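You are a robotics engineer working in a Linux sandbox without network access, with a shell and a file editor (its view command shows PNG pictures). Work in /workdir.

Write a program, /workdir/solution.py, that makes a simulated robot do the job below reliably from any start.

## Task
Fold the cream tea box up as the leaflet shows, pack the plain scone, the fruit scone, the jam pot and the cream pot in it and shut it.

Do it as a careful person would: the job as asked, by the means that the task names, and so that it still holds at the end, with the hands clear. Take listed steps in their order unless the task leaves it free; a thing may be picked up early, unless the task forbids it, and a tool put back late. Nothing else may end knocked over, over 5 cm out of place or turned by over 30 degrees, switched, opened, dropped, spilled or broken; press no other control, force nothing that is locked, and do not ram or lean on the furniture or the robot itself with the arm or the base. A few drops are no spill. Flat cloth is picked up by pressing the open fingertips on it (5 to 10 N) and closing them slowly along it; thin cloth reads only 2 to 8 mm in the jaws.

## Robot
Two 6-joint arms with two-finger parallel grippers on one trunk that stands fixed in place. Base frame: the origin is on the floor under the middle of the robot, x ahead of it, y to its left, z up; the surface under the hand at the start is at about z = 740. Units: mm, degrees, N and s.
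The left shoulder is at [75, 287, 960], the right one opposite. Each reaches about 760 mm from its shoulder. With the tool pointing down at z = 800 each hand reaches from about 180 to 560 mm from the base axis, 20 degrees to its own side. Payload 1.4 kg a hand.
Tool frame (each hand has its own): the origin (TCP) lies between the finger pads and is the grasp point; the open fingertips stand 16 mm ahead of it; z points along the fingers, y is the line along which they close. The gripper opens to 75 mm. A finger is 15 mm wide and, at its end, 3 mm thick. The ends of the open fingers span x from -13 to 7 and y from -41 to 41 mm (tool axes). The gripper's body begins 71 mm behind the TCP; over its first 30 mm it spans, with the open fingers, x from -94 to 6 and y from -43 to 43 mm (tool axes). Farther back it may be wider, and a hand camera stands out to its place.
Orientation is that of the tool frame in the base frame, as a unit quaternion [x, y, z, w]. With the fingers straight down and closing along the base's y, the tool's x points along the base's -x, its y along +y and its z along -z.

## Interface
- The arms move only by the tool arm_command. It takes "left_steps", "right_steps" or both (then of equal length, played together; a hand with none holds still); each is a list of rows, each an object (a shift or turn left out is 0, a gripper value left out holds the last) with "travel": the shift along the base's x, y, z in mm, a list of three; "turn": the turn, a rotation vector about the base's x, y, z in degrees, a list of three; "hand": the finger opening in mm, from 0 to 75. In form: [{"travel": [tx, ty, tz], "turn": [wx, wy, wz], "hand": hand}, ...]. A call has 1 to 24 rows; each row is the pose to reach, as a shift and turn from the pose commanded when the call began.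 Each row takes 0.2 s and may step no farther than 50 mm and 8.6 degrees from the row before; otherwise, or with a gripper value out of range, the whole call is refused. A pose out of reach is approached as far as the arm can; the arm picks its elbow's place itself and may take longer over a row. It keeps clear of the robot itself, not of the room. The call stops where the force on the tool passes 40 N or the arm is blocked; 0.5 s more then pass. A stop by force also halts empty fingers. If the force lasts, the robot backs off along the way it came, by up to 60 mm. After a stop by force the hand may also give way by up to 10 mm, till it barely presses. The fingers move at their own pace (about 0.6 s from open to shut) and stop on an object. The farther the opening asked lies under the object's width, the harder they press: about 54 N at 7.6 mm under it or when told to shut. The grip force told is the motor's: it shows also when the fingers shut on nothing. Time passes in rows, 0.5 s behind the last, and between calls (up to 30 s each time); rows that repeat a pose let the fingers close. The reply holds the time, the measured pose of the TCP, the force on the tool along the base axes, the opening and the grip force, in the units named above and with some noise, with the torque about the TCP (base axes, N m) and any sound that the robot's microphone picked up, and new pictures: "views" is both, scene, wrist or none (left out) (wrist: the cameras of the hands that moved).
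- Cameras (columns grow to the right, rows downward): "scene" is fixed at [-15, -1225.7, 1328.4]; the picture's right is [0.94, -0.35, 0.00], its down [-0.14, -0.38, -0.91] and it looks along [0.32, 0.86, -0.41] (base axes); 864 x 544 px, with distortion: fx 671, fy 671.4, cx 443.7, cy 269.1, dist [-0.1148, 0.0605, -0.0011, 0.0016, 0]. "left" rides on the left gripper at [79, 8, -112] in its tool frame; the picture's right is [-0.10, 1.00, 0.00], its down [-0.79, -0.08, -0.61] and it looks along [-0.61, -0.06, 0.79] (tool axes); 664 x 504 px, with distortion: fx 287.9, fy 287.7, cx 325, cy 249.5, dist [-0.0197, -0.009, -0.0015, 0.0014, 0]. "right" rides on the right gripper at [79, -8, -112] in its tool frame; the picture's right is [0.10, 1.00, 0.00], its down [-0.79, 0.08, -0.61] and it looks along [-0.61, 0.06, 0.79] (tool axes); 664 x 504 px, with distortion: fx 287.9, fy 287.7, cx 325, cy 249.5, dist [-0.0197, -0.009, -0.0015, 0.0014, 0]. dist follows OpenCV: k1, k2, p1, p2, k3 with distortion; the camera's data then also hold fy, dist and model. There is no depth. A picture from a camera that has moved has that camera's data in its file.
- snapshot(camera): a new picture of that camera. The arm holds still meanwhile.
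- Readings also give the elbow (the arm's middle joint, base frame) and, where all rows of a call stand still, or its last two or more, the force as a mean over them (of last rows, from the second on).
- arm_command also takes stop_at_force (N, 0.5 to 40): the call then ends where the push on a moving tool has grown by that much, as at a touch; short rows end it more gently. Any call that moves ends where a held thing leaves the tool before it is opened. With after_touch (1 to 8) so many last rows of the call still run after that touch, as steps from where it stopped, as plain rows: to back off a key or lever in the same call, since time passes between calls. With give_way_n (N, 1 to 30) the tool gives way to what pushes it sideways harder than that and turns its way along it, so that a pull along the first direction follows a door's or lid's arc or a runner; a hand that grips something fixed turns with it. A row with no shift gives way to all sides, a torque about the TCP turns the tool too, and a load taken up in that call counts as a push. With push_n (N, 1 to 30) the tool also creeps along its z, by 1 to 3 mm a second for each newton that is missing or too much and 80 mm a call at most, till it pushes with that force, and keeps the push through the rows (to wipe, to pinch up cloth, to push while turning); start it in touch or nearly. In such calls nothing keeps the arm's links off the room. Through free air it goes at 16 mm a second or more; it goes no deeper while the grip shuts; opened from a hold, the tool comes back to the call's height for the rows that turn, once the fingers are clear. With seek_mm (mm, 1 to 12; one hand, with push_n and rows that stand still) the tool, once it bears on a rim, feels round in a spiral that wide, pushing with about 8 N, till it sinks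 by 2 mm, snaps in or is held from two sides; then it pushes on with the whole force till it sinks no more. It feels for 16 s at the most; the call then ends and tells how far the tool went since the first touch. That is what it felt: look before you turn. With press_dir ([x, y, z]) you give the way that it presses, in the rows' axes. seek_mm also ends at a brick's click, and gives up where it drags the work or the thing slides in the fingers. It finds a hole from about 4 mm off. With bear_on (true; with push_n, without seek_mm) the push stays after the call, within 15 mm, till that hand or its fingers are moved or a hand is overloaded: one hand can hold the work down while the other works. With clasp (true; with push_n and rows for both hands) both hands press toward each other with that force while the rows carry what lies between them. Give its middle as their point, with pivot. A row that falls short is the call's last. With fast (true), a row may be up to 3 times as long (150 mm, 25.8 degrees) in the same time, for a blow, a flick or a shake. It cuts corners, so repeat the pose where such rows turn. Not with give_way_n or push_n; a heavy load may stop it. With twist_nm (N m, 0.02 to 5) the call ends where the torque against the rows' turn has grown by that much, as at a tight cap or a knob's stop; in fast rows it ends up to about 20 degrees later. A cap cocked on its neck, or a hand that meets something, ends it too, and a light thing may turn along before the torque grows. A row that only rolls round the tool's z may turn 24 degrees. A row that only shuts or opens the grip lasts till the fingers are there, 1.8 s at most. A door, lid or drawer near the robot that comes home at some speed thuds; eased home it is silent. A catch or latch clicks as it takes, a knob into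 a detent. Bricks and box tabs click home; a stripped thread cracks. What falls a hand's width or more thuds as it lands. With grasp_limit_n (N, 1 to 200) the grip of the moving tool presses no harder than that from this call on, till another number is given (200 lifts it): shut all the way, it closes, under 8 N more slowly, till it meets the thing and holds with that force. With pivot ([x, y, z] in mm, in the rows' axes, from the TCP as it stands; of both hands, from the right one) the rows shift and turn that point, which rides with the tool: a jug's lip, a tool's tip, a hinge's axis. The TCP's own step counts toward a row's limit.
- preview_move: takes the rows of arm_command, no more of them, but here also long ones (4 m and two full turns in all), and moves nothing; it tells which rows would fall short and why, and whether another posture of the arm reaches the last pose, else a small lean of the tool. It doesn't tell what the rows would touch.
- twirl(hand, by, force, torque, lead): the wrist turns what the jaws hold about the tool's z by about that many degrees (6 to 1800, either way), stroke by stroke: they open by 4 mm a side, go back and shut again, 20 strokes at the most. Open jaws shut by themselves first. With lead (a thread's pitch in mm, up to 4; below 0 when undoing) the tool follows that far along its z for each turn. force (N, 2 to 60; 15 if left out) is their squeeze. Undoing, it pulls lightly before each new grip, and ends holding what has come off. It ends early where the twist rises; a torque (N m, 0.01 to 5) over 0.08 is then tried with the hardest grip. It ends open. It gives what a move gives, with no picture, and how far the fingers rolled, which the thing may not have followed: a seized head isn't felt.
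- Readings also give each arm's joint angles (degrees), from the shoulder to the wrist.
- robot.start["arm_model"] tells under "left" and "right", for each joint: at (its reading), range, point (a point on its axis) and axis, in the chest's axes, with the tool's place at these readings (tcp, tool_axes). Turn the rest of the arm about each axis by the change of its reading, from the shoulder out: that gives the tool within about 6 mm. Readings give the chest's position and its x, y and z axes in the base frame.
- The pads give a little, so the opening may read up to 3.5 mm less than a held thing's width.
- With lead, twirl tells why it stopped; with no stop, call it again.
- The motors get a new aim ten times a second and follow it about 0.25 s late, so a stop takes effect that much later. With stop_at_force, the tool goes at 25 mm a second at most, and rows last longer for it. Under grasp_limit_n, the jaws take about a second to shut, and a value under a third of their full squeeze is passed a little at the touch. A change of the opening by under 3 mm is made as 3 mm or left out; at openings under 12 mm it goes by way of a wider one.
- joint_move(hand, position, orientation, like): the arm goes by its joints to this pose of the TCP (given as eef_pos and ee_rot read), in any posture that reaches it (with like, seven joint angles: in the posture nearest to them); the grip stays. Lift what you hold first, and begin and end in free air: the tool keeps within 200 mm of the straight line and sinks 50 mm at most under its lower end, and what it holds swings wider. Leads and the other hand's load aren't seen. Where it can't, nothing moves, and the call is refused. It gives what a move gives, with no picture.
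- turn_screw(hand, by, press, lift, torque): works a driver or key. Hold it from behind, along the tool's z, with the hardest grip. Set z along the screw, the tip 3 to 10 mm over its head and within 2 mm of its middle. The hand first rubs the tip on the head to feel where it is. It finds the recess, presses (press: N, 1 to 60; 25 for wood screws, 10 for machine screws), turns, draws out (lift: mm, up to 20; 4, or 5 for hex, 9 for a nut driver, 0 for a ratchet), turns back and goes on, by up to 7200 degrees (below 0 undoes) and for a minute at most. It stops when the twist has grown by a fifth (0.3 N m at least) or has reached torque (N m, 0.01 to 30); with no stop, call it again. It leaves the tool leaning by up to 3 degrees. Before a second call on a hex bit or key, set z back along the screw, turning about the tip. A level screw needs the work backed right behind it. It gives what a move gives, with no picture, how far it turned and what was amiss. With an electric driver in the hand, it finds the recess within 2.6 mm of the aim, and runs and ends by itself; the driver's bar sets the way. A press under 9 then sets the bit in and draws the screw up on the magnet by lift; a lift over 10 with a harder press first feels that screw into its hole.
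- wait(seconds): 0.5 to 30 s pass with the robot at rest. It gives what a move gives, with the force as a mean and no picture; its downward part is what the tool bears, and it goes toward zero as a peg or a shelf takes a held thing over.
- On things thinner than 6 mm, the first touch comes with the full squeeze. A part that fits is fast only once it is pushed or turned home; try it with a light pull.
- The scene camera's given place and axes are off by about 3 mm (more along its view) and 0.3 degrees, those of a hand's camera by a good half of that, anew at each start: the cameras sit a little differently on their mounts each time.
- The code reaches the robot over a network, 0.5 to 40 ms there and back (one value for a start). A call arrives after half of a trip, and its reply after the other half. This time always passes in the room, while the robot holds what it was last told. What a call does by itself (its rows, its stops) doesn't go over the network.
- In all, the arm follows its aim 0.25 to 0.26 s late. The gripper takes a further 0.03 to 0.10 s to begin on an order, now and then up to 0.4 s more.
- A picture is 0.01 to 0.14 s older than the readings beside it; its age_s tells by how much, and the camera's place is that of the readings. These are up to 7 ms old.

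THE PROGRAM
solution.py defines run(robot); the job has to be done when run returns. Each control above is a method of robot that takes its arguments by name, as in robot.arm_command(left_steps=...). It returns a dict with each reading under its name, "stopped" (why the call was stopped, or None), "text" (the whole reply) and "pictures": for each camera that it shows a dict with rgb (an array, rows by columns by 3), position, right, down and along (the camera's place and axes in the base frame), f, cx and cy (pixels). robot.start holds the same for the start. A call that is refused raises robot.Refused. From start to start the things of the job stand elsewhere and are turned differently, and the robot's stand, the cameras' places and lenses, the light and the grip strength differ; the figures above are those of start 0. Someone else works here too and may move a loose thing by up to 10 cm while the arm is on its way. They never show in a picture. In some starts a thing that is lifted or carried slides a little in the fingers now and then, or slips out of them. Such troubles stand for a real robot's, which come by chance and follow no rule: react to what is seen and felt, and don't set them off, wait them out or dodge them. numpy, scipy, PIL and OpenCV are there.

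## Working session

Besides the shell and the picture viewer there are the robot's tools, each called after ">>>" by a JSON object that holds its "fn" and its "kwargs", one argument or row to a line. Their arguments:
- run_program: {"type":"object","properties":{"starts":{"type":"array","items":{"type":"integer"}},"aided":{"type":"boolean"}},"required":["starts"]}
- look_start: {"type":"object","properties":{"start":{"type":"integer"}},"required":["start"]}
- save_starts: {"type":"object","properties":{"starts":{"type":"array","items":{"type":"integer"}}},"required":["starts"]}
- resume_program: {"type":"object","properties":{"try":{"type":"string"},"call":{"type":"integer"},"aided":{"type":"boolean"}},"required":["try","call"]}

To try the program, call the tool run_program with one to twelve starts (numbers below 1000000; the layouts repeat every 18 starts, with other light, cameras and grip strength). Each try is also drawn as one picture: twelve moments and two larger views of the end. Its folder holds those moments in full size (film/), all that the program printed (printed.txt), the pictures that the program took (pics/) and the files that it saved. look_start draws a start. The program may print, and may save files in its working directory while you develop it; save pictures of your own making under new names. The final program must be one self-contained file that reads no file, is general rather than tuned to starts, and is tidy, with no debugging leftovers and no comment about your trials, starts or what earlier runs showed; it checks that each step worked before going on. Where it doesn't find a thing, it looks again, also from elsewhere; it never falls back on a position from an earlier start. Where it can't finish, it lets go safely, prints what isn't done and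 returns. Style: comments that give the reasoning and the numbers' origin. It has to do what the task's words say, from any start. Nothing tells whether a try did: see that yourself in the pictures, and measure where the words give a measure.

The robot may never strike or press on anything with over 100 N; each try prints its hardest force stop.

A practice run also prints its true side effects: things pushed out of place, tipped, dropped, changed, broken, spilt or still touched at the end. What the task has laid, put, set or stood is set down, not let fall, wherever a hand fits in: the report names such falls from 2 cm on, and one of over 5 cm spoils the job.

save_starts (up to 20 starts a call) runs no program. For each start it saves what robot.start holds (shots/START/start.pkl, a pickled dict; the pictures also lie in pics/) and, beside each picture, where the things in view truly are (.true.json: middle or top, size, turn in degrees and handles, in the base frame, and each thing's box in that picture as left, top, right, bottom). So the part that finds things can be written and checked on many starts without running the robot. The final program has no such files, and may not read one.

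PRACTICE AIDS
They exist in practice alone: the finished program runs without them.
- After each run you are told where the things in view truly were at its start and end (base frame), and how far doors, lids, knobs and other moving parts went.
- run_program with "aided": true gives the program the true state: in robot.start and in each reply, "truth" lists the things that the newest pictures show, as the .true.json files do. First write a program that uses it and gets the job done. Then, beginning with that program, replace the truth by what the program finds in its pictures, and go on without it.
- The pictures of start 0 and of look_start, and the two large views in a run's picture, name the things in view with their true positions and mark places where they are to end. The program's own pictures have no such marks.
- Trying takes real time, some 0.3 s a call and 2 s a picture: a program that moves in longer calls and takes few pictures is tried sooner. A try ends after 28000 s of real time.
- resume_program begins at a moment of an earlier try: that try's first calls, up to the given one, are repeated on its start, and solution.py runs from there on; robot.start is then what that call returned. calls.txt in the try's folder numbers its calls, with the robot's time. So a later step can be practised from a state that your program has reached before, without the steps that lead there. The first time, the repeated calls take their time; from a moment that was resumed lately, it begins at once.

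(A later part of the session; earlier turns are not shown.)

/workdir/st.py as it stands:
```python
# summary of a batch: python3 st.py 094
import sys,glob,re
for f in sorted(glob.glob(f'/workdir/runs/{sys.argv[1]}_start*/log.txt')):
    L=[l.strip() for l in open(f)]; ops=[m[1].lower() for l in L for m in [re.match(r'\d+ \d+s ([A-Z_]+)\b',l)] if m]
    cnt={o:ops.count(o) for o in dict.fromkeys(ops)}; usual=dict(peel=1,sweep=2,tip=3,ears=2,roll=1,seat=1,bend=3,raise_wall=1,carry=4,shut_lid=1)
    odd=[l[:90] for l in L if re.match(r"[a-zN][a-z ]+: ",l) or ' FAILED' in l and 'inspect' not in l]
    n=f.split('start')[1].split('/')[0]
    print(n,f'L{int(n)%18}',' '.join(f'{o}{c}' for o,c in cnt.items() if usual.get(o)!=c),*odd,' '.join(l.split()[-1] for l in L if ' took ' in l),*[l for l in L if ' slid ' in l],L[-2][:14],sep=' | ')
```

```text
truly, parts that move: cream tea box right back ear turns from 90 (shut) to 0 (open) degrees: 0 at the start, -46.9 to 151.3 on the way, 89.3 at the end; cream tea box right side turns from 90 (shut) to 0 (open) degrees: 0 at the start, -0.1 to 151.1 on the way, 89.6 at the end; cream tea box right lid wing turns from 90 (shut) to 0 (open) degrees: 0 at the start, 0 to 151.4 on the way, 89.9 at the end; cream tea box back wall turns from 90 (shut) to 0 (open) degrees: -0 at the start, -1.6 to 90.9 on the way, 87.2 at the end; cream tea box right front ear turns from 90 (shut) to 0 (open) degrees: -0 at the start, -47 to 144.2 on the way, 89.5 at the end; cream tea box lid turns from 90 (shut) to 0 (open) degrees: 0 at the start, -1 to 95.1 on the way, 95 at the end; cream tea box front wall turns from 90 (shut) to 0 (open) degrees: -0 at the start, -0.1 to 90.3 on the way, 89.3 at the end; cream tea box left back ear turns from 90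 (shut) to 0 (open) degrees: 0 at the start, -27.6 to 160.2 on the way, 89.4 at the end
done

start 312: the program ran to its end; ended at 860 s after 482 calls; force stops 0; side effects: none; picture: runs/147_start312/film.png
truly, at the start (base frame, mm): cream tea box middle [392.0, 103.0, 741.0], turned 156.0 degrees; plain scone middle [343.0, 360.0, 760.0], turned -109.0 degrees; cream tea box inside top [391.0, 101.0, 743.0], turned 156.0 degrees; fruit scone middle [372.0, 445.0, 760.0], turned -69.0 degrees; jam pot middle [427.0, -396.0, 760.0], turned -71.0 degrees; cream pot middle [512.0, -366.0, 759.0], turned -71.0 degrees; cream tea box right front ear middle [340.0, 248.0, 741.0], turned to -0.0 degrees (shut 90.0, open 0.0); cream tea box wall top middle [446.0, 227.0, 741.0], turned to -0.0 degrees (shut 90.0, open 0.0); cream tea box front wall middle [436.0, 204.0, 741.0], turned to -0.0 degrees (shut 90.0, open 0.0); cream tea box inner wall middle [456.0, 249.0, 741.0], turned to 0.0 degrees (shut 90.0, open 0.0); cream tea box right side middle [295.0, 145.0, 741.0], turned to 0.0 degrees (shut 90.0, open 0.0); scone tray middle [357.0, 402.0, 745.0], turned -19.0 degrees; cream tea box left front ear middle [534.0, 164.0, 741.0], turned to -0.0 degrees (shut 90.0, open 0.0); preserves tray middle [469.0, -381.0, 745.0], turned -71.0 degrees; cream tea box left side middle [489.0, 60.0, 741.0], turned to 0.0 degrees (shut 90.0, open 0.0); cream tea box right back ear middle [251.0, 44.0, 741.0], turned to 0.0 degrees (shut 90.0, open 0.0)
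truly, at the end (base frame, mm): cream tea box inside top [387.0, 44.0, 743.0], turned 175.0 degrees; cream tea box lid middle [386.0, 39.0, 781.0], turned to 95.0 degrees (shut 90.0, open 0.0); cream tea box right lid wing middle [307.0, 47.0, 765.0], turned to 90.0 degrees (shut 90.0, open 0.0); cream tea box right side middle [303.0, 52.0, 763.0], turned to 89.7 degrees (shut 90.0, open 0.0); cream tea box wall top middle [394.0, 131.0, 785.0], turned to 88.3 degrees (shut 90.0, open 0.0); cream tea box inner wall middle [394.0, 128.0, 764.0], turned to 90.7 degrees (shut 90.0, open 0.0); cream tea box lid flap middle [393.0, 123.0, 761.0], turned to 84.6 degrees (shut 90.0, open 0.0); cream tea box front wall middle [394.0, 135.0, 763.0], turned to 89.3 degrees (shut 90.0, open 0.0); cream tea box right back ear middle [321.0, -35.0, 763.0], turned to 89.3 degrees (shut 90.0, open 0.0); cream tea box back wall middle [380.0, -44.0, 763.0], turned to 87.2 degrees (shut 90.0, open 0.0); cream tea box left lid wing middle [466.0, 34.0, 765.0], turned to 89.8 degrees (shut 90.0, open 0.0); cream tea box left side middle [471.0, 39.0, 763.0], turned to 89.6 degrees (shut 90.0, open 0.0); preserves tray middle [469.0, -381.0, 745.0], turned -71.0 degrees; scone tray middle [357.0, 402.0, 745.0], turned -19.0 degrees; box leaflet middle [724.0, 130.0, 873.0], turned -91.0 degrees
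truly, parts that move: cream tea box right front ear turns from 90 (shut) to 0 (open) degrees: -0 at the start, -27.9 to 140.9 on the way, 89.5 at the end; cream tea box wall top turns from 90 (shut) to 0 (open) degrees: -0 at the start, -0 to 97.4 on the way, 88.3 at the end; cream tea box front wall turns from 90 (shut) to 0 (open) degrees: -0 at the start, -0.1 to 90 on the way, 89.3 at the end; cream tea box inner wall turns from 90 (shut) to 0 (open) degrees: 0 at the start, 0 to 109.8 on the way, 90.7 at the end; cream tea box right side turns from 90 (shut) to 0 (open) degrees: 0 at the start, -0.1 to 146.1 on the way, 89.7 at the end; cream tea box left front ear turns from 90 (shut) to 0 (open) degrees: -0 at the start, -27.9 to 144.3 on the way, 89.5 at the end; cream tea box left side turns from 90 (shut) to 0 (open) degrees: 0 at the start, 0 to 146.6 on the way, 89.6 at the end; cream tea box right back ear turns from 90 (shut) to 0 (open) degrees: 0 at the start, -27.9 to 148.6 on the way, 89.3 at the end
done

start 314: the program ran to its end; ended at 873 s after 509 calls; force stops 0; side effects: none; picture: runs/147_start314/film.png
truly, at the start (base frame, mm): cream tea box middle [409.0, -40.0, 741.0], turned 176.0 degrees; plain scone middle [533.0, 341.0, 760.0], turned 171.0 degrees; cream tea box inside top [409.0, -42.0, 743.0], turned 176.0 degrees; fruit scone middle [622.0, 327.0, 760.0], turned -149.0 degrees; jam pot middle [615.0, -461.0, 760.0], turned 111.0 degrees; cream pot middle [531.0, -493.0, 759.0], turned 111.0 degrees; cream tea box right lid wing middle [299.0, -253.0, 741.0], turned to 0.0 degrees (shut 90.0, open 0.0); cream tea box lid middle [395.0, -256.0, 741.0], turned to -0.0 degrees (shut 90.0, open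 0.0); cream tea box right back ear middle [297.0, -143.0, 741.0], turned to 0.0 degrees (shut 90.0, open 0.0); cream tea box back wall middle [402.0, -151.0, 741.0], turned to -0.0 degrees (shut 90.0, open 0.0); cream tea box lid flap middle [389.0, -357.0, 741.0], turned to 0.0 degrees (shut 90.0, open 0.0); cream tea box left lid wing middle [491.0, -265.0, 741.0], turned to 0.0 degrees (shut 90.0, open 0.0); cream tea box left back ear middle [507.0, -157.0, 741.0], turned to 0.0 degrees (shut 90.0, open 0.0); cream tea box right side middle [304.0, -34.0, 741.0], turned to -0.0 degrees (shut 90.0, open 0.0); cream tea box left side middle [515.0, -47.0, 741.0], turned to 0.0 degrees (shut 90.0, open 0.0); cream tea box right front ear middle [311.0, 79.0, 741.0], turned to -0.0 degrees (shut 90.0, open 0.0)
truly, at the end (base frame, mm): cream tea box middle [392.0, 36.0, 741.0], turned 177.0 degrees; cream tea box inside top [392.0, 34.0, 743.0], turned 177.0 degrees; cream tea box lid middle [391.0, 29.0, 781.0], turned to 95.0 degrees (shut 90.0, open 0.0); cream tea box right lid wing middle [312.0, 35.0, 765.0], turned to 90.0 degrees (shut 90.0, open 0.0); cream tea box right side middle [308.0, 40.0, 763.0], turned to 89.6 degrees (shut 90.0, open 0.0); cream tea box wall top middle [396.0, 122.0, 785.0], turned to 89.7 degrees (shut 90.0, open 0.0); cream tea box inner wall middle [395.0, 118.0, 763.0], turned to 89.3 degrees (shut 90.0, open 0.0); cream tea box lid flap middle [395.0, 113.0, 761.0], turned to 84.5 degrees (shut 90.0, open 0.0); cream tea box front wall middle [396.0, 125.0, 763.0], turned to 89.3 degrees (shut 90.0, open 0.0); cream tea box right back ear middle [328.0, -47.0, 763.0], turned to 89.3 degrees (shut 90.0, open 0.0); cream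 tea box back wall middle [387.0, -54.0, 763.0], turned to 87.2 degrees (shut 90.0, open 0.0); cream tea box left lid wing middle [471.0, 27.0, 765.0], turned to 89.7 degrees (shut 90.0, open 0.0); cream tea box left side middle [476.0, 32.0, 763.0], turned to 89.6 degrees (shut 90.0, open 0.0); scone tray middle [578.0, 334.0, 745.0], turned -99.0 degrees; preserves tray middle [573.0, -477.0, 745.0], turned 111.0 degrees; box leaflet middle [764.0, -14.0, 873.0], turned -88.0 degrees
truly, parts that move: cream tea box right lid wing turns from 90 (shut) to 0 (open) degrees: 0 at the start, 0 to 151.6 on the way, 90 at the end; cream tea box lid turns from 90 (shut) to 0 (open) degrees: -0 at the start, -1.3 to 95.1 on the way, 95 at the end; cream tea box right back ear turns from 90 (shut) to 0 (open) degrees: 0 at the start, -50.7 to 147.1 on the way, 89.3 at the end; cream tea box back wall turns from 90 (shut) to 0 (open) degrees: -0 at the start, -0.2 to 90.9 on the way, 87.2 at the end; cream tea box lid flap turns from 90 (shut) to 0 (open) degrees: 0 at the start, -3.3 to 121.6 on the way, 84.5 at the end; cream tea box left lid wing turns from 90 (shut) to 0 (open) degrees: 0 at the start, 0 to 151.1 on the way, 89.7 at the end; cream tea box left back ear turns from 90 (shut) to 0 (open) degrees: 0 at the start, -30.6 to 161.9 on the way, 89.4 at the end; cream tea box right side turns from 90 (shut) to 0 (open) degrees: -0 at the start, -0.7 to 152.2 on the way, 89.6 at the end
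done

start 315: the program ran to its end; ended at 904 s after 501 calls; force stops 0; side effects: none; picture: runs/147_start315/film.png
truly, at the start (base frame, mm): cream tea box middle [409.0, 116.0, 741.0], turned 175.0 degrees; plain scone middle [465.0, 470.0, 760.0], turned 155.0 degrees; cream tea box inside top [409.0, 114.0, 743.0], turned 175.0 degrees; fruit scone middle [546.0, 432.0, 760.0], turned -165.0 degrees; jam pot middle [369.0, -310.0, 760.0], turned -121.0 degrees; cream pot middle [446.0, -356.0, 759.0], turned -121.0 degrees; cream tea box right lid wing middle [294.0, -94.0, 741.0], turned to 0.0 degrees (shut 90.0, open 0.0); cream tea box front wall middle [419.0, 226.0, 741.0], turned to -0.0 degrees (shut 90.0, open 0.0); cream tea box wall top middle [421.0, 251.0, 741.0], turned to 0.0 degrees (shut 90.0, open 0.0); cream tea box right front ear middle [314.0, 237.0, 741.0], turned to -0.0 degrees (shut 90.0, open 0.0); cream tea box lid middle [390.0, -100.0, 741.0], turned to 0.0 degrees (shut 90.0, open 0.0); cream tea box inner wall middle [423.0, 275.0, 741.0], turned to 0.0 degrees (shut 90.0, open 0.0); cream tea box lid flap middle [381.0, -201.0, 741.0], turned to 0.0 degrees (shut 90.0, open 0.0); cream tea box right side middle [304.0, 125.0, 741.0], turned to 0.0 degrees (shut 90.0, open 0.0); cream tea box right back ear middle [294.0, 15.0, 741.0], turned to 0.0 degrees (shut 90.0, open 0.0); cream tea box back wall middle [399.0, 5.0, 741.0], turned to -0.0 degrees (shut 90.0, open 0.0)
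truly, at the end (base frame, mm): cream tea box inside top [385.0, 45.0, 743.0], turned 176.0 degrees; cream tea box right side middle [301.0, 53.0, 763.0], turned to 89.6 degrees (shut 90.0, open 0.0); cream tea box right lid wing middle [305.0, 48.0, 765.0], turned to 90.2 degrees (shut 90.0, open 0.0); cream tea box wall top middle [391.0, 133.0, 785.0], turned to 88.7 degrees (shut 90.0, open 0.0); cream tea box lid middle [384.0, 40.0, 781.0], turned to 95.0 degrees (shut 90.0, open 0.0); cream tea box inner wall middle [390.0, 129.0, 764.0], turned to 90.4 degrees (shut 90.0, open 0.0); cream tea box right back ear middle [319.0, -34.0, 763.0], turned to 89.3 degrees (shut 90.0, open 0.0); cream tea box front wall middle [391.0, 136.0, 763.0], turned to 89.3 degrees (shut 90.0, open 0.0); cream tea box lid flap middle [390.0, 125.0, 761.0], turned to 84.5 degrees (shut 90.0, open 0.0); cream tea box back wall middle [378.0, -43.0, 763.0], turned to 87.2 degrees (shut 90.0, open 0.0); cream tea box left side middle [469.0, 41.0, 763.0], turned to 89.6 degrees (shut 90.0, open 0.0); preserves tray middle [407.0, -333.0, 745.0], turned -121.0 degrees
truly, parts that move: cream tea box right lid wing turns from 90 (shut) to 0 (open) degrees: 0 at the start, 0 to 151.9 on the way, 90.2 at the end; cream tea box front wall turns from 90 (shut) to 0 (open) degrees: -0 at the start, -0.1 to 89.9 on the way, 89.3 at the end; cream tea box wall top turns from 90 (shut) to 0 (open) degrees: 0 at the start, 0 to 97.5 on the way, 88.7 at the end; cream tea box right front ear turns from 90 (shut) to 0 (open) degrees: -0 at the start, -28.6 to 140.5 on the way, 89.5 at the end; cream tea box lid turns from 90 (shut) to 0 (open) degrees: 0 at the start, -1.8 to 95 on the way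, 95 at the end; cream tea box inner wall turns from 90 (shut) to 0 (open) degrees: 0 at the start, 0 to 109.4 on the way, 90.4 at the end; cream tea box lid flap turns from 90 (shut) to 0 (open) degrees: 0 at the start, -4.4 to 124.2 on the way, 84.5 at the end; cream tea box right side turns from 90 (shut) to 0 (open) degrees: 0 at the start, 0 to 146.7 on the way, 89.6 at the end
done

start 316: the program ran to its end; ended at 878 s after 483 calls; force stops 0; side effects: none; picture: runs/147_start316/film.png
truly, at the start (base frame, mm): cream tea box middle [447.0, 31.0, 741.0], turned 159.0 degrees; plain scone middle [517.0, 343.0, 760.0], turned 10.0 degrees; cream tea box inside top [446.0, 30.0, 743.0], turned 159.0 degrees; fruit scone middle [428.0, 327.0, 760.0], turned 50.0 degrees; jam pot middle [393.0, -477.0, 760.0], turned -13.0 degrees; cream pot middle [413.0, -389.0, 759.0], turned -13.0 degrees; cream tea box right side middle [348.0, 70.0, 741.0], turned to 0.0 degrees (shut 90.0, open 0.0); cream tea box right front ear middle [390.0, 175.0, 741.0], turned to -0.0 degrees (shut 90.0, open 0.0); cream tea box right back ear middle [308.0, -33.0, 741.0], turned to 0.0 degrees (shut 90.0, open 0.0); cream tea box right lid wing middle [277.0, -138.0, 741.0], turned to 0.0 degrees (shut 90.0, open 0.0); cream tea box front wall middle [487.0, 134.0, 741.0], turned to -0.0 degrees (shut 90.0, open 0.0); cream tea box lid middle [368.0, -170.0, 741.0], turned to 0.0 degrees (shut 90.0, open 0.0); cream tea box wall top middle [496.0, 157.0, 741.0], turned to 0.0 degrees (shut 90.0, open 0.0); cream tea box back wall middle [406.0, -72.0, 741.0], turned to -0.0 degrees (shut 90.0, open 0.0); cream tea box inner wall middle [505.0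, 180.0, 741.0], turned to 0.0 degrees (shut 90.0, open 0.0); cream tea box lid flap middle [331.0, -264.0, 741.0], turned to 0.0 degrees (shut 90.0, open 0.0)
truly, at the end (base frame, mm): cream tea box inside top [388.0, 52.0, 743.0], turned 174.0 degrees; cream tea box right side middle [304.0, 62.0, 763.0], turned to 89.6 degrees (shut 90.0, open 0.0); cream tea box right lid wing middle [308.0, 57.0, 765.0], turned to 89.9 degrees (shut 90.0, open 0.0); cream tea box wall top middle [397.0, 139.0, 785.0], turned to 89.0 degrees (shut 90.0, open 0.0); cream tea box lid middle [387.0, 47.0, 781.0], turned to 95.0 degrees (shut 90.0, open 0.0); cream tea box right back ear middle [320.0, -26.0, 763.0], turned to 89.3 degrees (shut 90.0, open 0.0); cream tea box inner wall middle [396.0, 135.0, 763.0], turned to 90.0 degrees (shut 90.0, open 0.0); cream tea box front wall middle [397.0, 143.0, 763.0], turned to 89.3 degrees (shut 90.0, open 0.0); cream tea box lid flap middle [396.0, 131.0, 761.0], turned to 84.5 degrees (shut 90.0, open 0.0); cream tea box back wall middle [379.0, -36.0, 763.0], turned to 87.2 degrees (shut 90.0, open 0.0); cream tea box left side middle [472.0, 45.0, 763.0], turned to 89.6 degrees (shut 90.0, open 0.0); scone tray middle [472.0, 335.0, 745.0], turned 100.0 degrees; preserves tray middle [403.0, -433.0, 745.0], turned -13.0 degrees; box leaflet middle [700.0, 15.0, 873.0], turned -91.0 degrees
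truly, parts that move: cream tea box right side turns from 90 (shut) to 0 (open) degrees: 0 at the start, -0.1 to 146.4 on the way, 89.6 at the end; cream tea box right front ear turns from 90 (shut) to 0 (open) degrees: -0 at the start, -27.9 to 140.9 on the way, 89.5 at the end; cream tea box right back ear turns from 90 (shut) to 0 (open) degrees: 0 at the start, -27.9 to 149.6 on the way, 89.3 at the end; cream tea box right lid wing turns from 90 (shut) to 0 (open) degrees: 0 at the start, 0 to 151.6 on the way, 89.9 at the end; cream tea box front wall turns from 90 (shut) to 0 (open) degrees: -0 at the start, -0.1 to 90 on the way, 89.3 at the end; cream tea box lid turns from 90 (shut) to 0 (open) degrees: 0 at the start, -0.8 to 95 on the way, 95 at the end; cream tea box wall top turns from 90 (shut) to 0 (open) degrees: 0 at the start, 0 to 97.4 on the way, 89 at the end; cream tea box back wall turns from 90 (shut) to 0 (open) degrees: -0 at the start, -1.6 to 90.8 on the way, 87.2 at the end
done

start 317: the program ran to its end; ended at 912 s after 521 calls; force stops 0; side effects: none; picture: runs/147_start317/film.png
truly, at the start (base frame, mm): cream tea box middle [479.0, 52.0, 741.0], turned 150.0 degrees; plain scone middle [481.0, 409.0, 760.0], turned -23.0 degrees; cream tea box inside top [478.0, 51.0, 743.0], turned 150.0 degrees; fruit scone middle [398.0, 444.0, 760.0], turned 17.0 degrees; jam pot middle [559.0, -417.0, 760.0], turned -17.0 degrees; cream pot middle [585.0, -331.0, 759.0], turned -17.0 degrees; cream tea box right side middle [388.0, 105.0, 741.0], turned to 0.0 degrees (shut 90.0, open 0.0); cream tea box right front ear middle [445.0, 203.0, 741.0], turned to -0.0 degrees (shut 90.0, open 0.0); cream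 tea box right back ear middle [333.0, 10.0, 741.0], turned to 0.0 degrees (shut 90.0, open 0.0); cream tea box front wall middle [535.0, 148.0, 741.0], turned to -0.0 degrees (shut 90.0, open 0.0); cream tea box wall top middle [548.0, 169.0, 741.0], turned to 0.0 degrees (shut 90.0, open 0.0); cream tea box inner wall middle [560.0, 190.0, 741.0], turned to 0.0 degrees (shut 90.0, open 0.0); cream tea box lid flap middle [319.0, -222.0, 741.0], turned to 0.0 degrees (shut 90.0, open 0.0); cream tea box back wall middle [423.0, -44.0, 741.0], turned to -0.0 degrees (shut 90.0, open 0.0); scone tray middle [440.0, 426.0, 745.0], turned 67.0 degrees; cream tea box right lid wing middle [286.0, -88.0, 741.0], turned to 0.0 degrees (shut 90.0, open 0.0)
truly, at the end (base frame, mm): cream tea box inside top [384.0, 45.0, 743.0], turned 174.0 degrees; cream tea box lid middle [384.0, 40.0, 781.0], turned to 95.0 degrees (shut 90.0, open 0.0); cream tea box right lid wing middle [305.0, 50.0, 765.0], turned to 89.9 degrees (shut 90.0, open 0.0); cream tea box right side middle [301.0, 55.0, 763.0], turned to 89.7 degrees (shut 90.0, open 0.0); cream tea box wall top middle [393.0, 133.0, 785.0], turned to 88.5 degrees (shut 90.0, open 0.0); cream tea box inner wall middle [393.0, 129.0, 764.0], turned to 90.6 degrees (shut 90.0, open 0.0); cream tea box lid flap middle [392.0, 124.0, 761.0], turned to 84.5 degrees (shut 90.0, open 0.0); cream tea box front wall middle [393.0, 136.0, 763.0], turned to 89.3 degrees (shut 90.0, open 0.0); cream tea box right back ear middle [317.0, -33.0, 763.0], turned to 89.3 degrees (shut 90.0, open 0.0); cream tea box back wall middle [376.0, -43.0, 763.0], turned to 87.2 degrees (shut 90.0, open 0.0); cream tea box left lid wing middle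 [463.0, 34.0, 765.0], turned to 90.7 degrees (shut 90.0, open 0.0); cream tea box left side middle [468.0, 39.0, 763.0], turned to 89.6 degrees (shut 90.0, open 0.0); preserves tray middle [572.0, -374.0, 745.0], turned -17.0 degrees; scone tray middle [440.0, 427.0, 745.0], turned 67.0 degrees; box leaflet middle [768.0, 114.0, 873.0], turned -80.0 degrees
truly, parts that move: cream tea box right side turns from 90 (shut) to 0 (open) degrees: 0 at the start, -1.8 to 145.2 on the way, 89.7 at the end; cream tea box right front ear turns from 90 (shut) to 0 (open) degrees: -0 at the start, -25.7 to 137.1 on the way, 89.5 at the end; cream tea box right back ear turns from 90 (shut) to 0 (open) degrees: 0 at the start, -25.6 to 150 on the way, 89.3 at the end; cream tea box front wall turns from 90 (shut) to 0 (open) degrees: -0 at the start, -0.1 to 90 on the way, 89.3 at the end; cream tea box wall top turns from 90 (shut) to 0 (open) degrees: 0 at the start, 0 to 97.4 on the way, 88.5 at the end; cream tea box inner wall turns from 90 (shut) to 0 (open) degrees: 0 at the start, 0 to 108.4 on the way, 90.6 at the end; cream tea box lid flap turns from 90 (shut) to 0 (open) degrees: 0 at the start, -1.5 to 122.3 on the way, 84.5 at the end; cream tea box back wall turns from 90 (shut) to 0 (open) degrees: -0 at the start, -1.6 to 90.8 on the way, 87.2 at the end
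done

start 318: the program ran to its end; ended at 851 s after 481 calls; force stops 0; side effects: none; picture: runs/147_start318/film.png
truly, at the start (base frame, mm): cream tea box middle [419.0, -43.0, 741.0], turned -178.0 degrees; plain scone middle [363.0, 320.0, 760.0], turned 107.0 degrees; cream tea box inside top [419.0, -44.0, 743.0], turned -178.0 degrees; fruit scone middle [390.0, 234.0, 760.0], turned 147.0 degrees; jam pot middle [436.0, -469.0, 760.0], turned -161.0 degrees; cream pot middle [466.0, -554.0, 759.0], turned -161.0 degrees; cream tea box lid middle [427.0, -259.0, 741.0], turned to 0.0 degrees (shut 90.0, open 0.0); cream tea box right lid wing middle [331.0, -265.0, 741.0], turned to 0.0 degrees (shut 90.0, open 0.0); cream tea box lid flap middle [430.0, -360.0, 741.0], turned to 0.0 degrees (shut 90.0, open 0.0); cream tea box back wall middle [423.0, -153.0, 741.0], turned to -0.0 degrees (shut 90.0, open 0.0); cream tea box right back ear middle [318.0, -156.0, 741.0], turned to 0.0 degrees (shut 90.0, open 0.0); cream tea box left lid wing middle [523.0, -259.0, 741.0], turned to 0.0 degrees (shut 90.0, open 0.0); cream tea box right front ear middle [310.0, 67.0, 741.0], turned to -0.0 degrees (shut 90.0, open 0.0); cream tea box right side middle [314.0, -46.0, 741.0], turned to 0.0 degrees (shut 90.0, open 0.0); cream tea box left back ear middle [528.0, -149.0, 741.0], turned to 0.0 degrees (shut 90.0, open 0.0); cream tea box front wall middle [416.0, 68.0, 741.0], turned to -0.0 degrees (shut 90.0, open 0.0)
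truly, at the end (base frame, mm): cream tea box inside top [378.0, 41.0, 743.0], turned 177.0 degrees; cream tea box lid middle [378.0, 36.0, 781.0], turned to 95.0 degrees (shut 90.0, open 0.0); cream tea box right lid wing middle [298.0, 43.0, 765.0], turned to 89.9 degrees (shut 90.0, open 0.0); cream tea box right side middle [294.0, 48.0, 763.0], turned to 89.6 degrees (shut 90.0, open 0.0); cream tea box wall top middle [383.0, 129.0, 785.0], turned to 88.5 degrees (shut 90.0, open 0.0); cream tea box inner wall middle [383.0, 125.0, 764.0], turned to 90.6 degrees (shut 90.0, open 0.0); cream tea box lid flap middle [382.0, 120.0, 761.0], turned to 84.5 degrees (shut 90.0, open 0.0); cream tea box front wall middle [383.0, 132.0, 763.0], turned to 89.3 degrees (shut 90.0, open 0.0); cream tea box right back ear middle [313.0, -40.0, 763.0], turned to 89.3 degrees (shut 90.0, open 0.0); cream tea box back wall middle [373.0, -47.0, 763.0], turned to 87.2 degrees (shut 90.0, open 0.0); cream tea box left lid wing middle [457.0, 34.0, 765.0], turned to 90.6 degrees (shut 90.0, open 0.0); cream tea box left side middle [462.0, 38.0, 763.0], turned to 89.6 degrees (shut 90.0, open 0.0); scone tray middle [377.0, 277.0, 745.0], turned -163.0 degrees; box leaflet middle [664.0, -117.0, 873.0], turned -86.0 degrees; preserves tray middle [451.0, -512.0, 745.0], turned -161.0 degrees
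truly, parts that move: cream tea box lid turns from 90 (shut) to 0 (open) degrees: 0 at the start, -1.2 to 95 on the way, 95 at the end; cream tea box right lid wing turns from 90 (shut) to 0 (open) degrees: 0 at the start, 0 to 151.3 on the way, 89.9 at the end; cream tea box lid flap turns from 90 (shut) to 0 (open) degrees: 0 at the start, -2.9 to 121.6 on the way, 84.5 at the end; cream tea box back wall turns from 90 (shut) to 0 (open) degrees: -0 at the start, -0.1 to 91 on the way, 87.2 at the end; cream tea box right back ear turns from 90 (shut) to 0 (open) degrees: 0 at the start, -34.6 to 148.6 on the way, 89.3 at the end; cream tea box left lid wing turns from 90 (shut) to 0 (open) degrees: 0 at the start, 0 to 152.4 on the way, 90.6 at the end; cream tea box right front ear turns from 90 (shut) to 0 (open) degrees: -0 at the start, -34.7 to 143.2 on the way, 89.5 at the end; cream tea box right side turns from 90 (shut) to 0 (open) degrees: 0 at the start, -0.1 to 148 on the way, 89.6 at the end
done

start 319: the program ran to its end; ended at 895 s after 515 calls; force stops 0; side effects: none; picture: runs/147_start319/film.png
truly, at the start (base frame, mm): cream tea box middle [374.0, 17.0, 741.0], turned 174.0 degrees; plain scone middle [545.0, 281.0, 760.0], turned -9.0 degrees; cream tea box inside top [374.0, 15.0, 743.0], turned 174.0 degrees; fruit scone middle [456.0, 295.0, 760.0], turned 31.0 degrees; jam pot middle [455.0, -515.0, 760.0], turned 11.0 degrees; cream pot middle [438.0, -426.0, 759.0], turned 11.0 degrees; cream tea box right front ear middle [281.0, 141.0, 741.0], turned to -0.0 degrees (shut 90.0, open 0.0); cream tea box front wall middle [386.0, 127.0, 741.0], turned to -0.0 degrees (shut 90.0, open 0.0); cream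 tea box right side middle [269.0, 29.0, 741.0], turned to 0.0 degrees (shut 90.0, open 0.0); cream tea box wall top middle [389.0, 152.0, 741.0], turned to -0.0 degrees (shut 90.0, open 0.0); cream tea box inner wall middle [391.0, 176.0, 741.0], turned to 0.0 degrees (shut 90.0, open 0.0); cream tea box lid middle [350.0, -198.0, 741.0], turned to 0.0 degrees (shut 90.0, open 0.0); cream tea box lid flap middle [339.0, -298.0, 741.0], turned to 0.0 degrees (shut 90.0, open 0.0); cream tea box right lid wing middle [254.0, -190.0, 741.0], turned to 0.0 degrees (shut 90.0, open 0.0); cream tea box left front ear middle [491.0, 118.0, 741.0], turned to -0.0 degrees (shut 90.0, open 0.0); cream tea box left lid wing middle [445.0, -211.0, 741.0], turned to 0.0 degrees (shut 90.0, open 0.0)
truly, at the end (base frame, mm): cream tea box middle [385.0, 51.0, 741.0], turned 175.0 degrees; cream tea box inside top [385.0, 49.0, 743.0], turned 175.0 degrees; cream tea box lid middle [385.0, 44.0, 781.0], turned to 95.0 degrees (shut 90.0, open 0.0); cream tea box right lid wing middle [306.0, 53.0, 765.0], turned to 89.8 degrees (shut 90.0, open 0.0); cream tea box right side middle [301.0, 58.0, 763.0], turned to 89.6 degrees (shut 90.0, open 0.0); cream tea box wall top middle [393.0, 137.0, 785.0], turned to 88.6 degrees (shut 90.0, open 0.0); cream tea box inner wall middle [392.0, 133.0, 764.0], turned to 90.5 degrees (shut 90.0, open 0.0); cream tea box lid flap middle [392.0, 128.0, 761.0], turned to 84.5 degrees (shut 90.0, open 0.0); cream tea box front wall middle [393.0, 140.0, 763.0], turned to 89.3 degrees (shut 90.0, open 0.0); cream tea box right back ear middle [318.0, -29.0, 763.0], turned to 89.3 degrees (shut 90.0, open 0.0); cream tea box back wall middle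 [377.0, -39.0, 763.0], turned to 87.2 degrees (shut 90.0, open 0.0); cream tea box left lid wing middle [464.0, 39.0, 765.0], turned to 90.4 degrees (shut 90.0, open 0.0); cream tea box left side middle [469.0, 44.0, 763.0], turned to 89.6 degrees (shut 90.0, open 0.0); scone tray middle [501.0, 288.0, 745.0], turned 81.0 degrees; preserves tray middle [447.0, -471.0, 745.0], turned 11.0 degrees; box leaflet middle [690.0, -36.0, 873.0], turned -89.0 degrees
truly, parts that move: cream tea box right front ear turns from 90 (shut) to 0 (open) degrees: -0 at the start, -27.9 to 141 on the way, 89.5 at the end; cream tea box front wall turns from 90 (shut) to 0 (open) degrees: -0 at the start, -0.1 to 90.2 on the way, 89.3 at the end; cream tea box right side turns from 90 (shut) to 0 (open) degrees: 0 at the start, -0.1 to 146.4 on the way, 89.6 at the end; cream tea box wall top turns from 90 (shut) to 0 (open) degrees: -0 at the start, -0.4 to 97.6 on the way, 88.6 at the end; cream tea box inner wall turns from 90 (shut) to 0 (open) degrees: 0 at the start, 0 to 109.7 on the way, 90.5 at the end; cream tea box lid turns from 90 (shut) to 0 (open) degrees: 0 at the start, -1.3 to 95 on the way, 95 at the end; cream tea box lid flap turns from 90 (shut) to 0 (open) degrees: 0 at the start, -3.2 to 123.1 on the way, 84.5 at the end; cream tea box right lid wing turns from 90 (shut) to 0 (open) degrees: 0 at the start, 0 to 151.4 on the way, 89.8 at the end
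done

start 320: the program ran to its end; ended at 919 s after 502 calls; force stops 0; side effects: none; picture: runs/147_start320/film.png
truly, at the start (base frame, mm): cream tea box middle [387.0, 86.0, 741.0], turned 155.0 degrees; plain scone middle [335.0, 439.0, 760.0], turned -108.0 degrees; cream tea box inside top [386.0, 84.0, 743.0], turned 155.0 degrees; fruit scone middle [363.0, 524.0, 760.0], turned -68.0 degrees; jam pot middle [491.0, -341.0, 760.0], turned 63.0 degrees; cream pot middle [411.0, -299.0, 759.0], turned 63.0 degrees; cream tea box right side middle [291.0, 130.0, 741.0], turned to 0.0 degrees (shut 90.0, open 0.0); cream tea box right front ear middle [339.0, 232.0, 741.0], turned to -0.0 degrees (shut 90.0, open 0.0); preserves tray middle [451.0, -320.0, 745.0], turned 63.0 degrees; cream tea box front wall middle [434.0, 186.0, 741.0], turned to -0.0 degrees (shut 90.0, open 0.0); cream tea box right back ear middle [245.0, 30.0, 741.0], turned to 0.0 degrees (shut 90.0, open 0.0); cream tea box wall top middle [444.0, 209.0, 741.0], turned to 0.0 degrees (shut 90.0, open 0.0); cream tea box inner wall middle [454.0, 231.0, 741.0], turned to 0.0 degrees (shut 90.0, open 0.0); cream tea box back wall middle [340.0, -15.0, 741.0], turned to -0.0 degrees (shut 90.0, open 0.0); cream tea box left side middle [483.0, 41.0, 741.0], turned to 0.0 degrees (shut 90.0, open 0.0); cream tea box left front ear middle [530.0, 143.0, 741.0], turned to -0.0 degrees (shut 90.0, open 0.0)
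truly, at the end (base frame, mm): cream tea box inside top [388.0, 58.0, 743.0], turned 175.0 degrees; cream tea box wall top middle [396.0, 146.0, 785.0], turned to 88.6 degrees (shut 90.0, open 0.0); cream tea box right side middle [304.0, 68.0, 763.0], turned to 89.8 degrees (shut 90.0, open 0.0); cream tea box right lid wing middle [308.0, 63.0, 765.0], turned to 89.6 degrees (shut 90.0, open 0.0); cream tea box lid middle [387.0, 53.0, 781.0], turned to 95.0 degrees (shut 90.0, open 0.0); cream tea box right back ear middle [321.0, -20.0, 763.0], turned to 89.3 degrees (shut 90.0, open 0.0); cream tea box inner wall middle [396.0, 142.0, 764.0], turned to 90.5 degrees (shut 90.0, open 0.0); cream tea box front wall middle [397.0, 149.0, 763.0], turned to 89.3 degrees (shut 90.0, open 0.0); cream tea box lid flap middle [395.0, 137.0, 761.0], turned to 84.5 degrees (shut 90.0, open 0.0); cream tea box back wall middle [380.0, -30.0, 763.0], turned to 87.2 degrees (shut 90.0, open 0.0); cream tea box left side middle [472.0, 52.0, 763.0], turned to 89.6 degrees (shut 90.0, open 0.0); preserves tray middle [458.0, -320.0, 745.0], turned 59.0 degrees; box leaflet middle [668.0, 120.0, 873.0], turned -99.0 degrees; scone tray middle [349.0, 481.0, 745.0], turned -18.0 degrees
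truly, parts that move: cream tea box right side turns from 90 (shut) to 0 (open) degrees: 0 at the start, 0 to 145.6 on the way, 89.8 at the end; cream tea box right front ear turns from 90 (shut) to 0 (open) degrees: -0 at the start, -26.8 to 143.9 on the way, 89.5 at the end; cream tea box front wall turns from 90 (shut) to 0 (open) degrees: -0 at the start, -0.1 to 90 on the way, 89.3 at the end; cream tea box right back ear turns from 90 (shut) to 0 (open) degrees: 0 at the start, -26.7 to 150.4 on the way, 89.3 at the end; cream tea box wall top turns from 90 (shut) to 0 (open) degrees: 0 at the start, -0.4 to 97.6 on the way, 88.6 at the end; cream tea box inner wall turns from 90 (shut) to 0 (open) degrees: 0 at the start, 0 to 108.7 on the way, 90.5 at the end; cream tea box back wall turns from 90 (shut) to 0 (open) degrees: -0 at the start, -1.7 to 90.6 on the way, 87.2 at the end; cream tea box left side turns from 90 (shut) to 0 (open) degrees: 0 at the start, 0 to 147 on the way, 89.6 at the end
done

start 321: the program ran to its end; ended at 912 s after 507 calls; force stops 0; side effects: none; picture: runs/147_start321/film.png
truly, at the start (base frame, mm): cream tea box middle [349.0, 75.0, 741.0], turned -160.0 degrees; plain scone middle [282.0, 422.0, 760.0], turned 167.0 degrees; cream tea box inside top [350.0, 74.0, 743.0], turned -160.0 degrees; fruit scone middle [370.0, 402.0, 760.0], turned -153.0 degrees; jam pot middle [317.0, -351.0, 760.0], turned -123.0 degrees; cream pot middle [392.0, -400.0, 759.0], turned -123.0 degrees; cream tea box wall top middle [304.0, 203.0, 741.0], turned to 0.0 degrees (shut 90.0, open 0.0); cream tea box inner wall middle [296.0, 226.0, 741.0], turned to 0.0 degrees (shut 90.0, open 0.0); cream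 tea box front wall middle [312.0, 180.0, 741.0], turned to -0.0 degrees (shut 90.0, open 0.0); cream tea box left front ear middle [411.0, 217.0, 741.0], turned to -0.0 degrees (shut 90.0, open 0.0); cream tea box right back ear middle [287.0, -64.0, 741.0], turned to 0.0 degrees (shut 90.0, open 0.0); cream tea box right front ear middle [212.0, 146.0, 741.0], turned to -0.0 degrees (shut 90.0, open 0.0); cream tea box right side middle [250.0, 40.0, 741.0], turned to 0.0 degrees (shut 90.0, open 0.0); cream tea box left side middle [449.0, 111.0, 741.0], turned to 0.0 degrees (shut 90.0, open 0.0); cream tea box back wall middle [387.0, -29.0, 741.0], turned to -0.0 degrees (shut 90.0, open 0.0); cream tea box right lid wing middle [333.0, -163.0, 741.0], turned to 0.0 degrees (shut 90.0, open 0.0)
truly, at the end (base frame, mm): cream tea box inside top [385.0, 50.0, 743.0], turned 175.0 degrees; cream tea box right side middle [302.0, 59.0, 763.0], turned to 89.6 degrees (shut 90.0, open 0.0); cream tea box wall top middle [394.0, 137.0, 785.0], turned to 89.2 degrees (shut 90.0, open 0.0); cream tea box right lid wing middle [306.0, 54.0, 765.0], turned to 90.1 degrees (shut 90.0, open 0.0); cream tea box lid middle [385.0, 44.0, 781.0], turned to 95.0 degrees (shut 90.0, open 0.0); cream tea box inner wall middle [393.0, 133.0, 763.0], turned to 89.8 degrees (shut 90.0, open 0.0); cream tea box right back ear middle [318.0, -29.0, 763.0], turned to 89.3 degrees (shut 90.0, open 0.0); cream tea box front wall middle [394.0, 140.0, 763.0], turned to 89.3 degrees (shut 90.0, open 0.0); cream tea box lid flap middle [393.0, 129.0, 761.0], turned to 84.5 degrees (shut 90.0, open 0.0); cream tea box back wall middle [377.0, -39.0, 763.0], turned to 87.2 degrees (shut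 90.0, open 0.0); cream tea box left side middle [469.0, 43.0, 763.0], turned to 89.6 degrees (shut 90.0, open 0.0); preserves tray middle [354.0, -376.0, 745.0], turned -123.0 degrees; scone tray middle [326.0, 412.0, 745.0], turned -103.0 degrees; box leaflet middle [674.0, 31.0, 873.0], turned -89.0 degrees
truly, parts that move: cream tea box wall top turns from 90 (shut) to 0 (open) degrees: 0 at the start, 0 to 97.1 on the way, 89.2 at the end; cream tea box inner wall turns from 90 (shut) to 0 (open) degrees: 0 at the start, 0 to 109.1 on the way, 89.8 at the end; cream tea box front wall turns from 90 (shut) to 0 (open) degrees: -0 at the start, -0.1 to 90.4 on the way, 89.3 at the end; cream tea box left front ear turns from 90 (shut) to 0 (open) degrees: -0 at the start, -29.2 to 143.5 on the way, 89.5 at the end; cream tea box right back ear turns from 90 (shut) to 0 (open) degrees: 0 at the start, -28.9 to 147.8 on the way, 89.3 at the end; cream tea box right front ear turns from 90 (shut) to 0 (open) degrees: -0 at the start, -28.9 to 141.5 on the way, 89.5 at the end; cream tea box right side turns from 90 (shut) to 0 (open) degrees: 0 at the start, 0 to 146.8 on the way, 89.6 at the end; cream tea box left side turns from 90 (shut) to 0 (open) degrees: 0 at the start, 0 to 146.9 on the way, 89.6 at the end
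done
```

```bash
cd /workdir; python3 st.py 147 | cut -c1-200; grep -H "pack the\|STAND_UP\|slid \|HAUL\|   !" runs/147*/log.txt | grep -v "preview\|heard\|left the tool" | cut -c6-190 | head -60
```

```text
309 | L3 | slide1 nudge1 seat2 haul1 | 44.4 44.4 38.4 47.1 | The box is fol
310 | L4 | slide2 haul3 nudge1 | 42.0 44.6 39.0 47.1 | 471    slid 6 true 9 w 46.5 47.1 | 476    slid 8 true 11 w 46.5 47.1 | 479    slid 7 true 10 w 46.5 47.1 | The box is fol
311 | L5 | slide2 nudge1 haul1 | 44.5 44.7 38.0 46.4 | The box is fol
312 | L6 | slide1 haul2 nudge1 | 42.6 43.6 38.8 46.8 | The box is fol
314 | L8 | slide1 haul3 nudge1 | 43.7 43.3 38.9 46.6 | 478    slid 1 true 5 w 46.6 46.6 | The box is fol
315 | L9 | slide1 haul3 nudge1 | 42.0 44.0 38.4 46.8 | The box is fol
316 | L10 | slide2 nudge1 haul1 | 44.4 44.7 39.0 46.9 | The box is fol
317 | L11 | slide3 haul3 nudge1 | 44.6 44.0 38.8 46.8 | The box is fol
318 | L12 | slide2 nudge1 haul1 | 40.7 42.5 38.9 46.8 | The box is fol
319 | L13 | slide1 haul2 nudge1 seat2 | 43.3 44.5 38.9 46.8 | The box is fol
320 | L14 | slide1 nudge1 haul2 | 42.5 43.3 39.0 46.4 | The box is fol
321 | L15 | slide1 nudge1 seat2 haul1 | 44.7 44.1 38.4 47.1 | 375    slid 4 true -1 w 44.7 44.7 | 381    slid 5 true 1 w 44.7 44.7 | The box is fol
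147_start309/log.txt:278 498s HAUL [377.  44.] 44
147_start310/log.txt:79 127s HAUL [434.  44.] 44
147_start310/log.txt:113 178s HAUL [392.  44.] 44
147_start310/log.txt:292 511s HAUL [392.  44.] 44
147_start310/log.txt:471    slid 6 true 9 w 46.5 47.1
147_start310/log.txt:476    slid 8 true 11 w 46.5 47.1
147_start310/log.txt:479    slid 7 true 10 w 46.5 47.1
147_start311/log.txt:263 478s HAUL [383.  50.] 44
147_start312/log.txt:101 182s HAUL [377.  44.] 44
147_start312/log.txt:264 480s HAUL [377.  44.] 44
147_start314/log.txt:66 114s HAUL [425.  20.] 44
147_start314/log.txt:100 164s HAUL [386.  20.] 44
147_start314/log.txt:279 493s HAUL [386.  26.] 44
147_start314/log.txt:478    slid 1 true 5 w 46.6 46.6
147_start315/log.txt:102 181s HAUL [386. 104.] 44
147_start315/log.txt:209 351s HAUL [386. 104.] 44
147_start315/log.txt:279 493s HAUL [386.  32.] 44
147_start316/log.txt:261 474s HAUL [386.  50.] 44
147_start317/log.txt:90 141s HAUL [422.  38.] 44
147_start317/log.txt:124 194s HAUL [383.  38.] 44
147_start317/log.txt:303 526s HAUL [383.  38.] 44
147_start318/log.txt:206 345s HAUL [398.  44.] 44
147_start319/log.txt:101 180s HAUL [392.  44.] 44
147_start319/log.txt:293 513s HAUL [392.  44.] 44
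147_start320/log.txt:266 490s HAUL [377.  44.] 44
147_start320/log.txt:300 559s HAUL [377.  56.] 44
147_start321/log.txt:279 503s HAUL [386.  44.] 44
147_start321/log.txt:375    slid 4 true -1 w 44.7 44.7
147_start321/log.txt:381    slid 5 true 1 w 44.7 44.7
```

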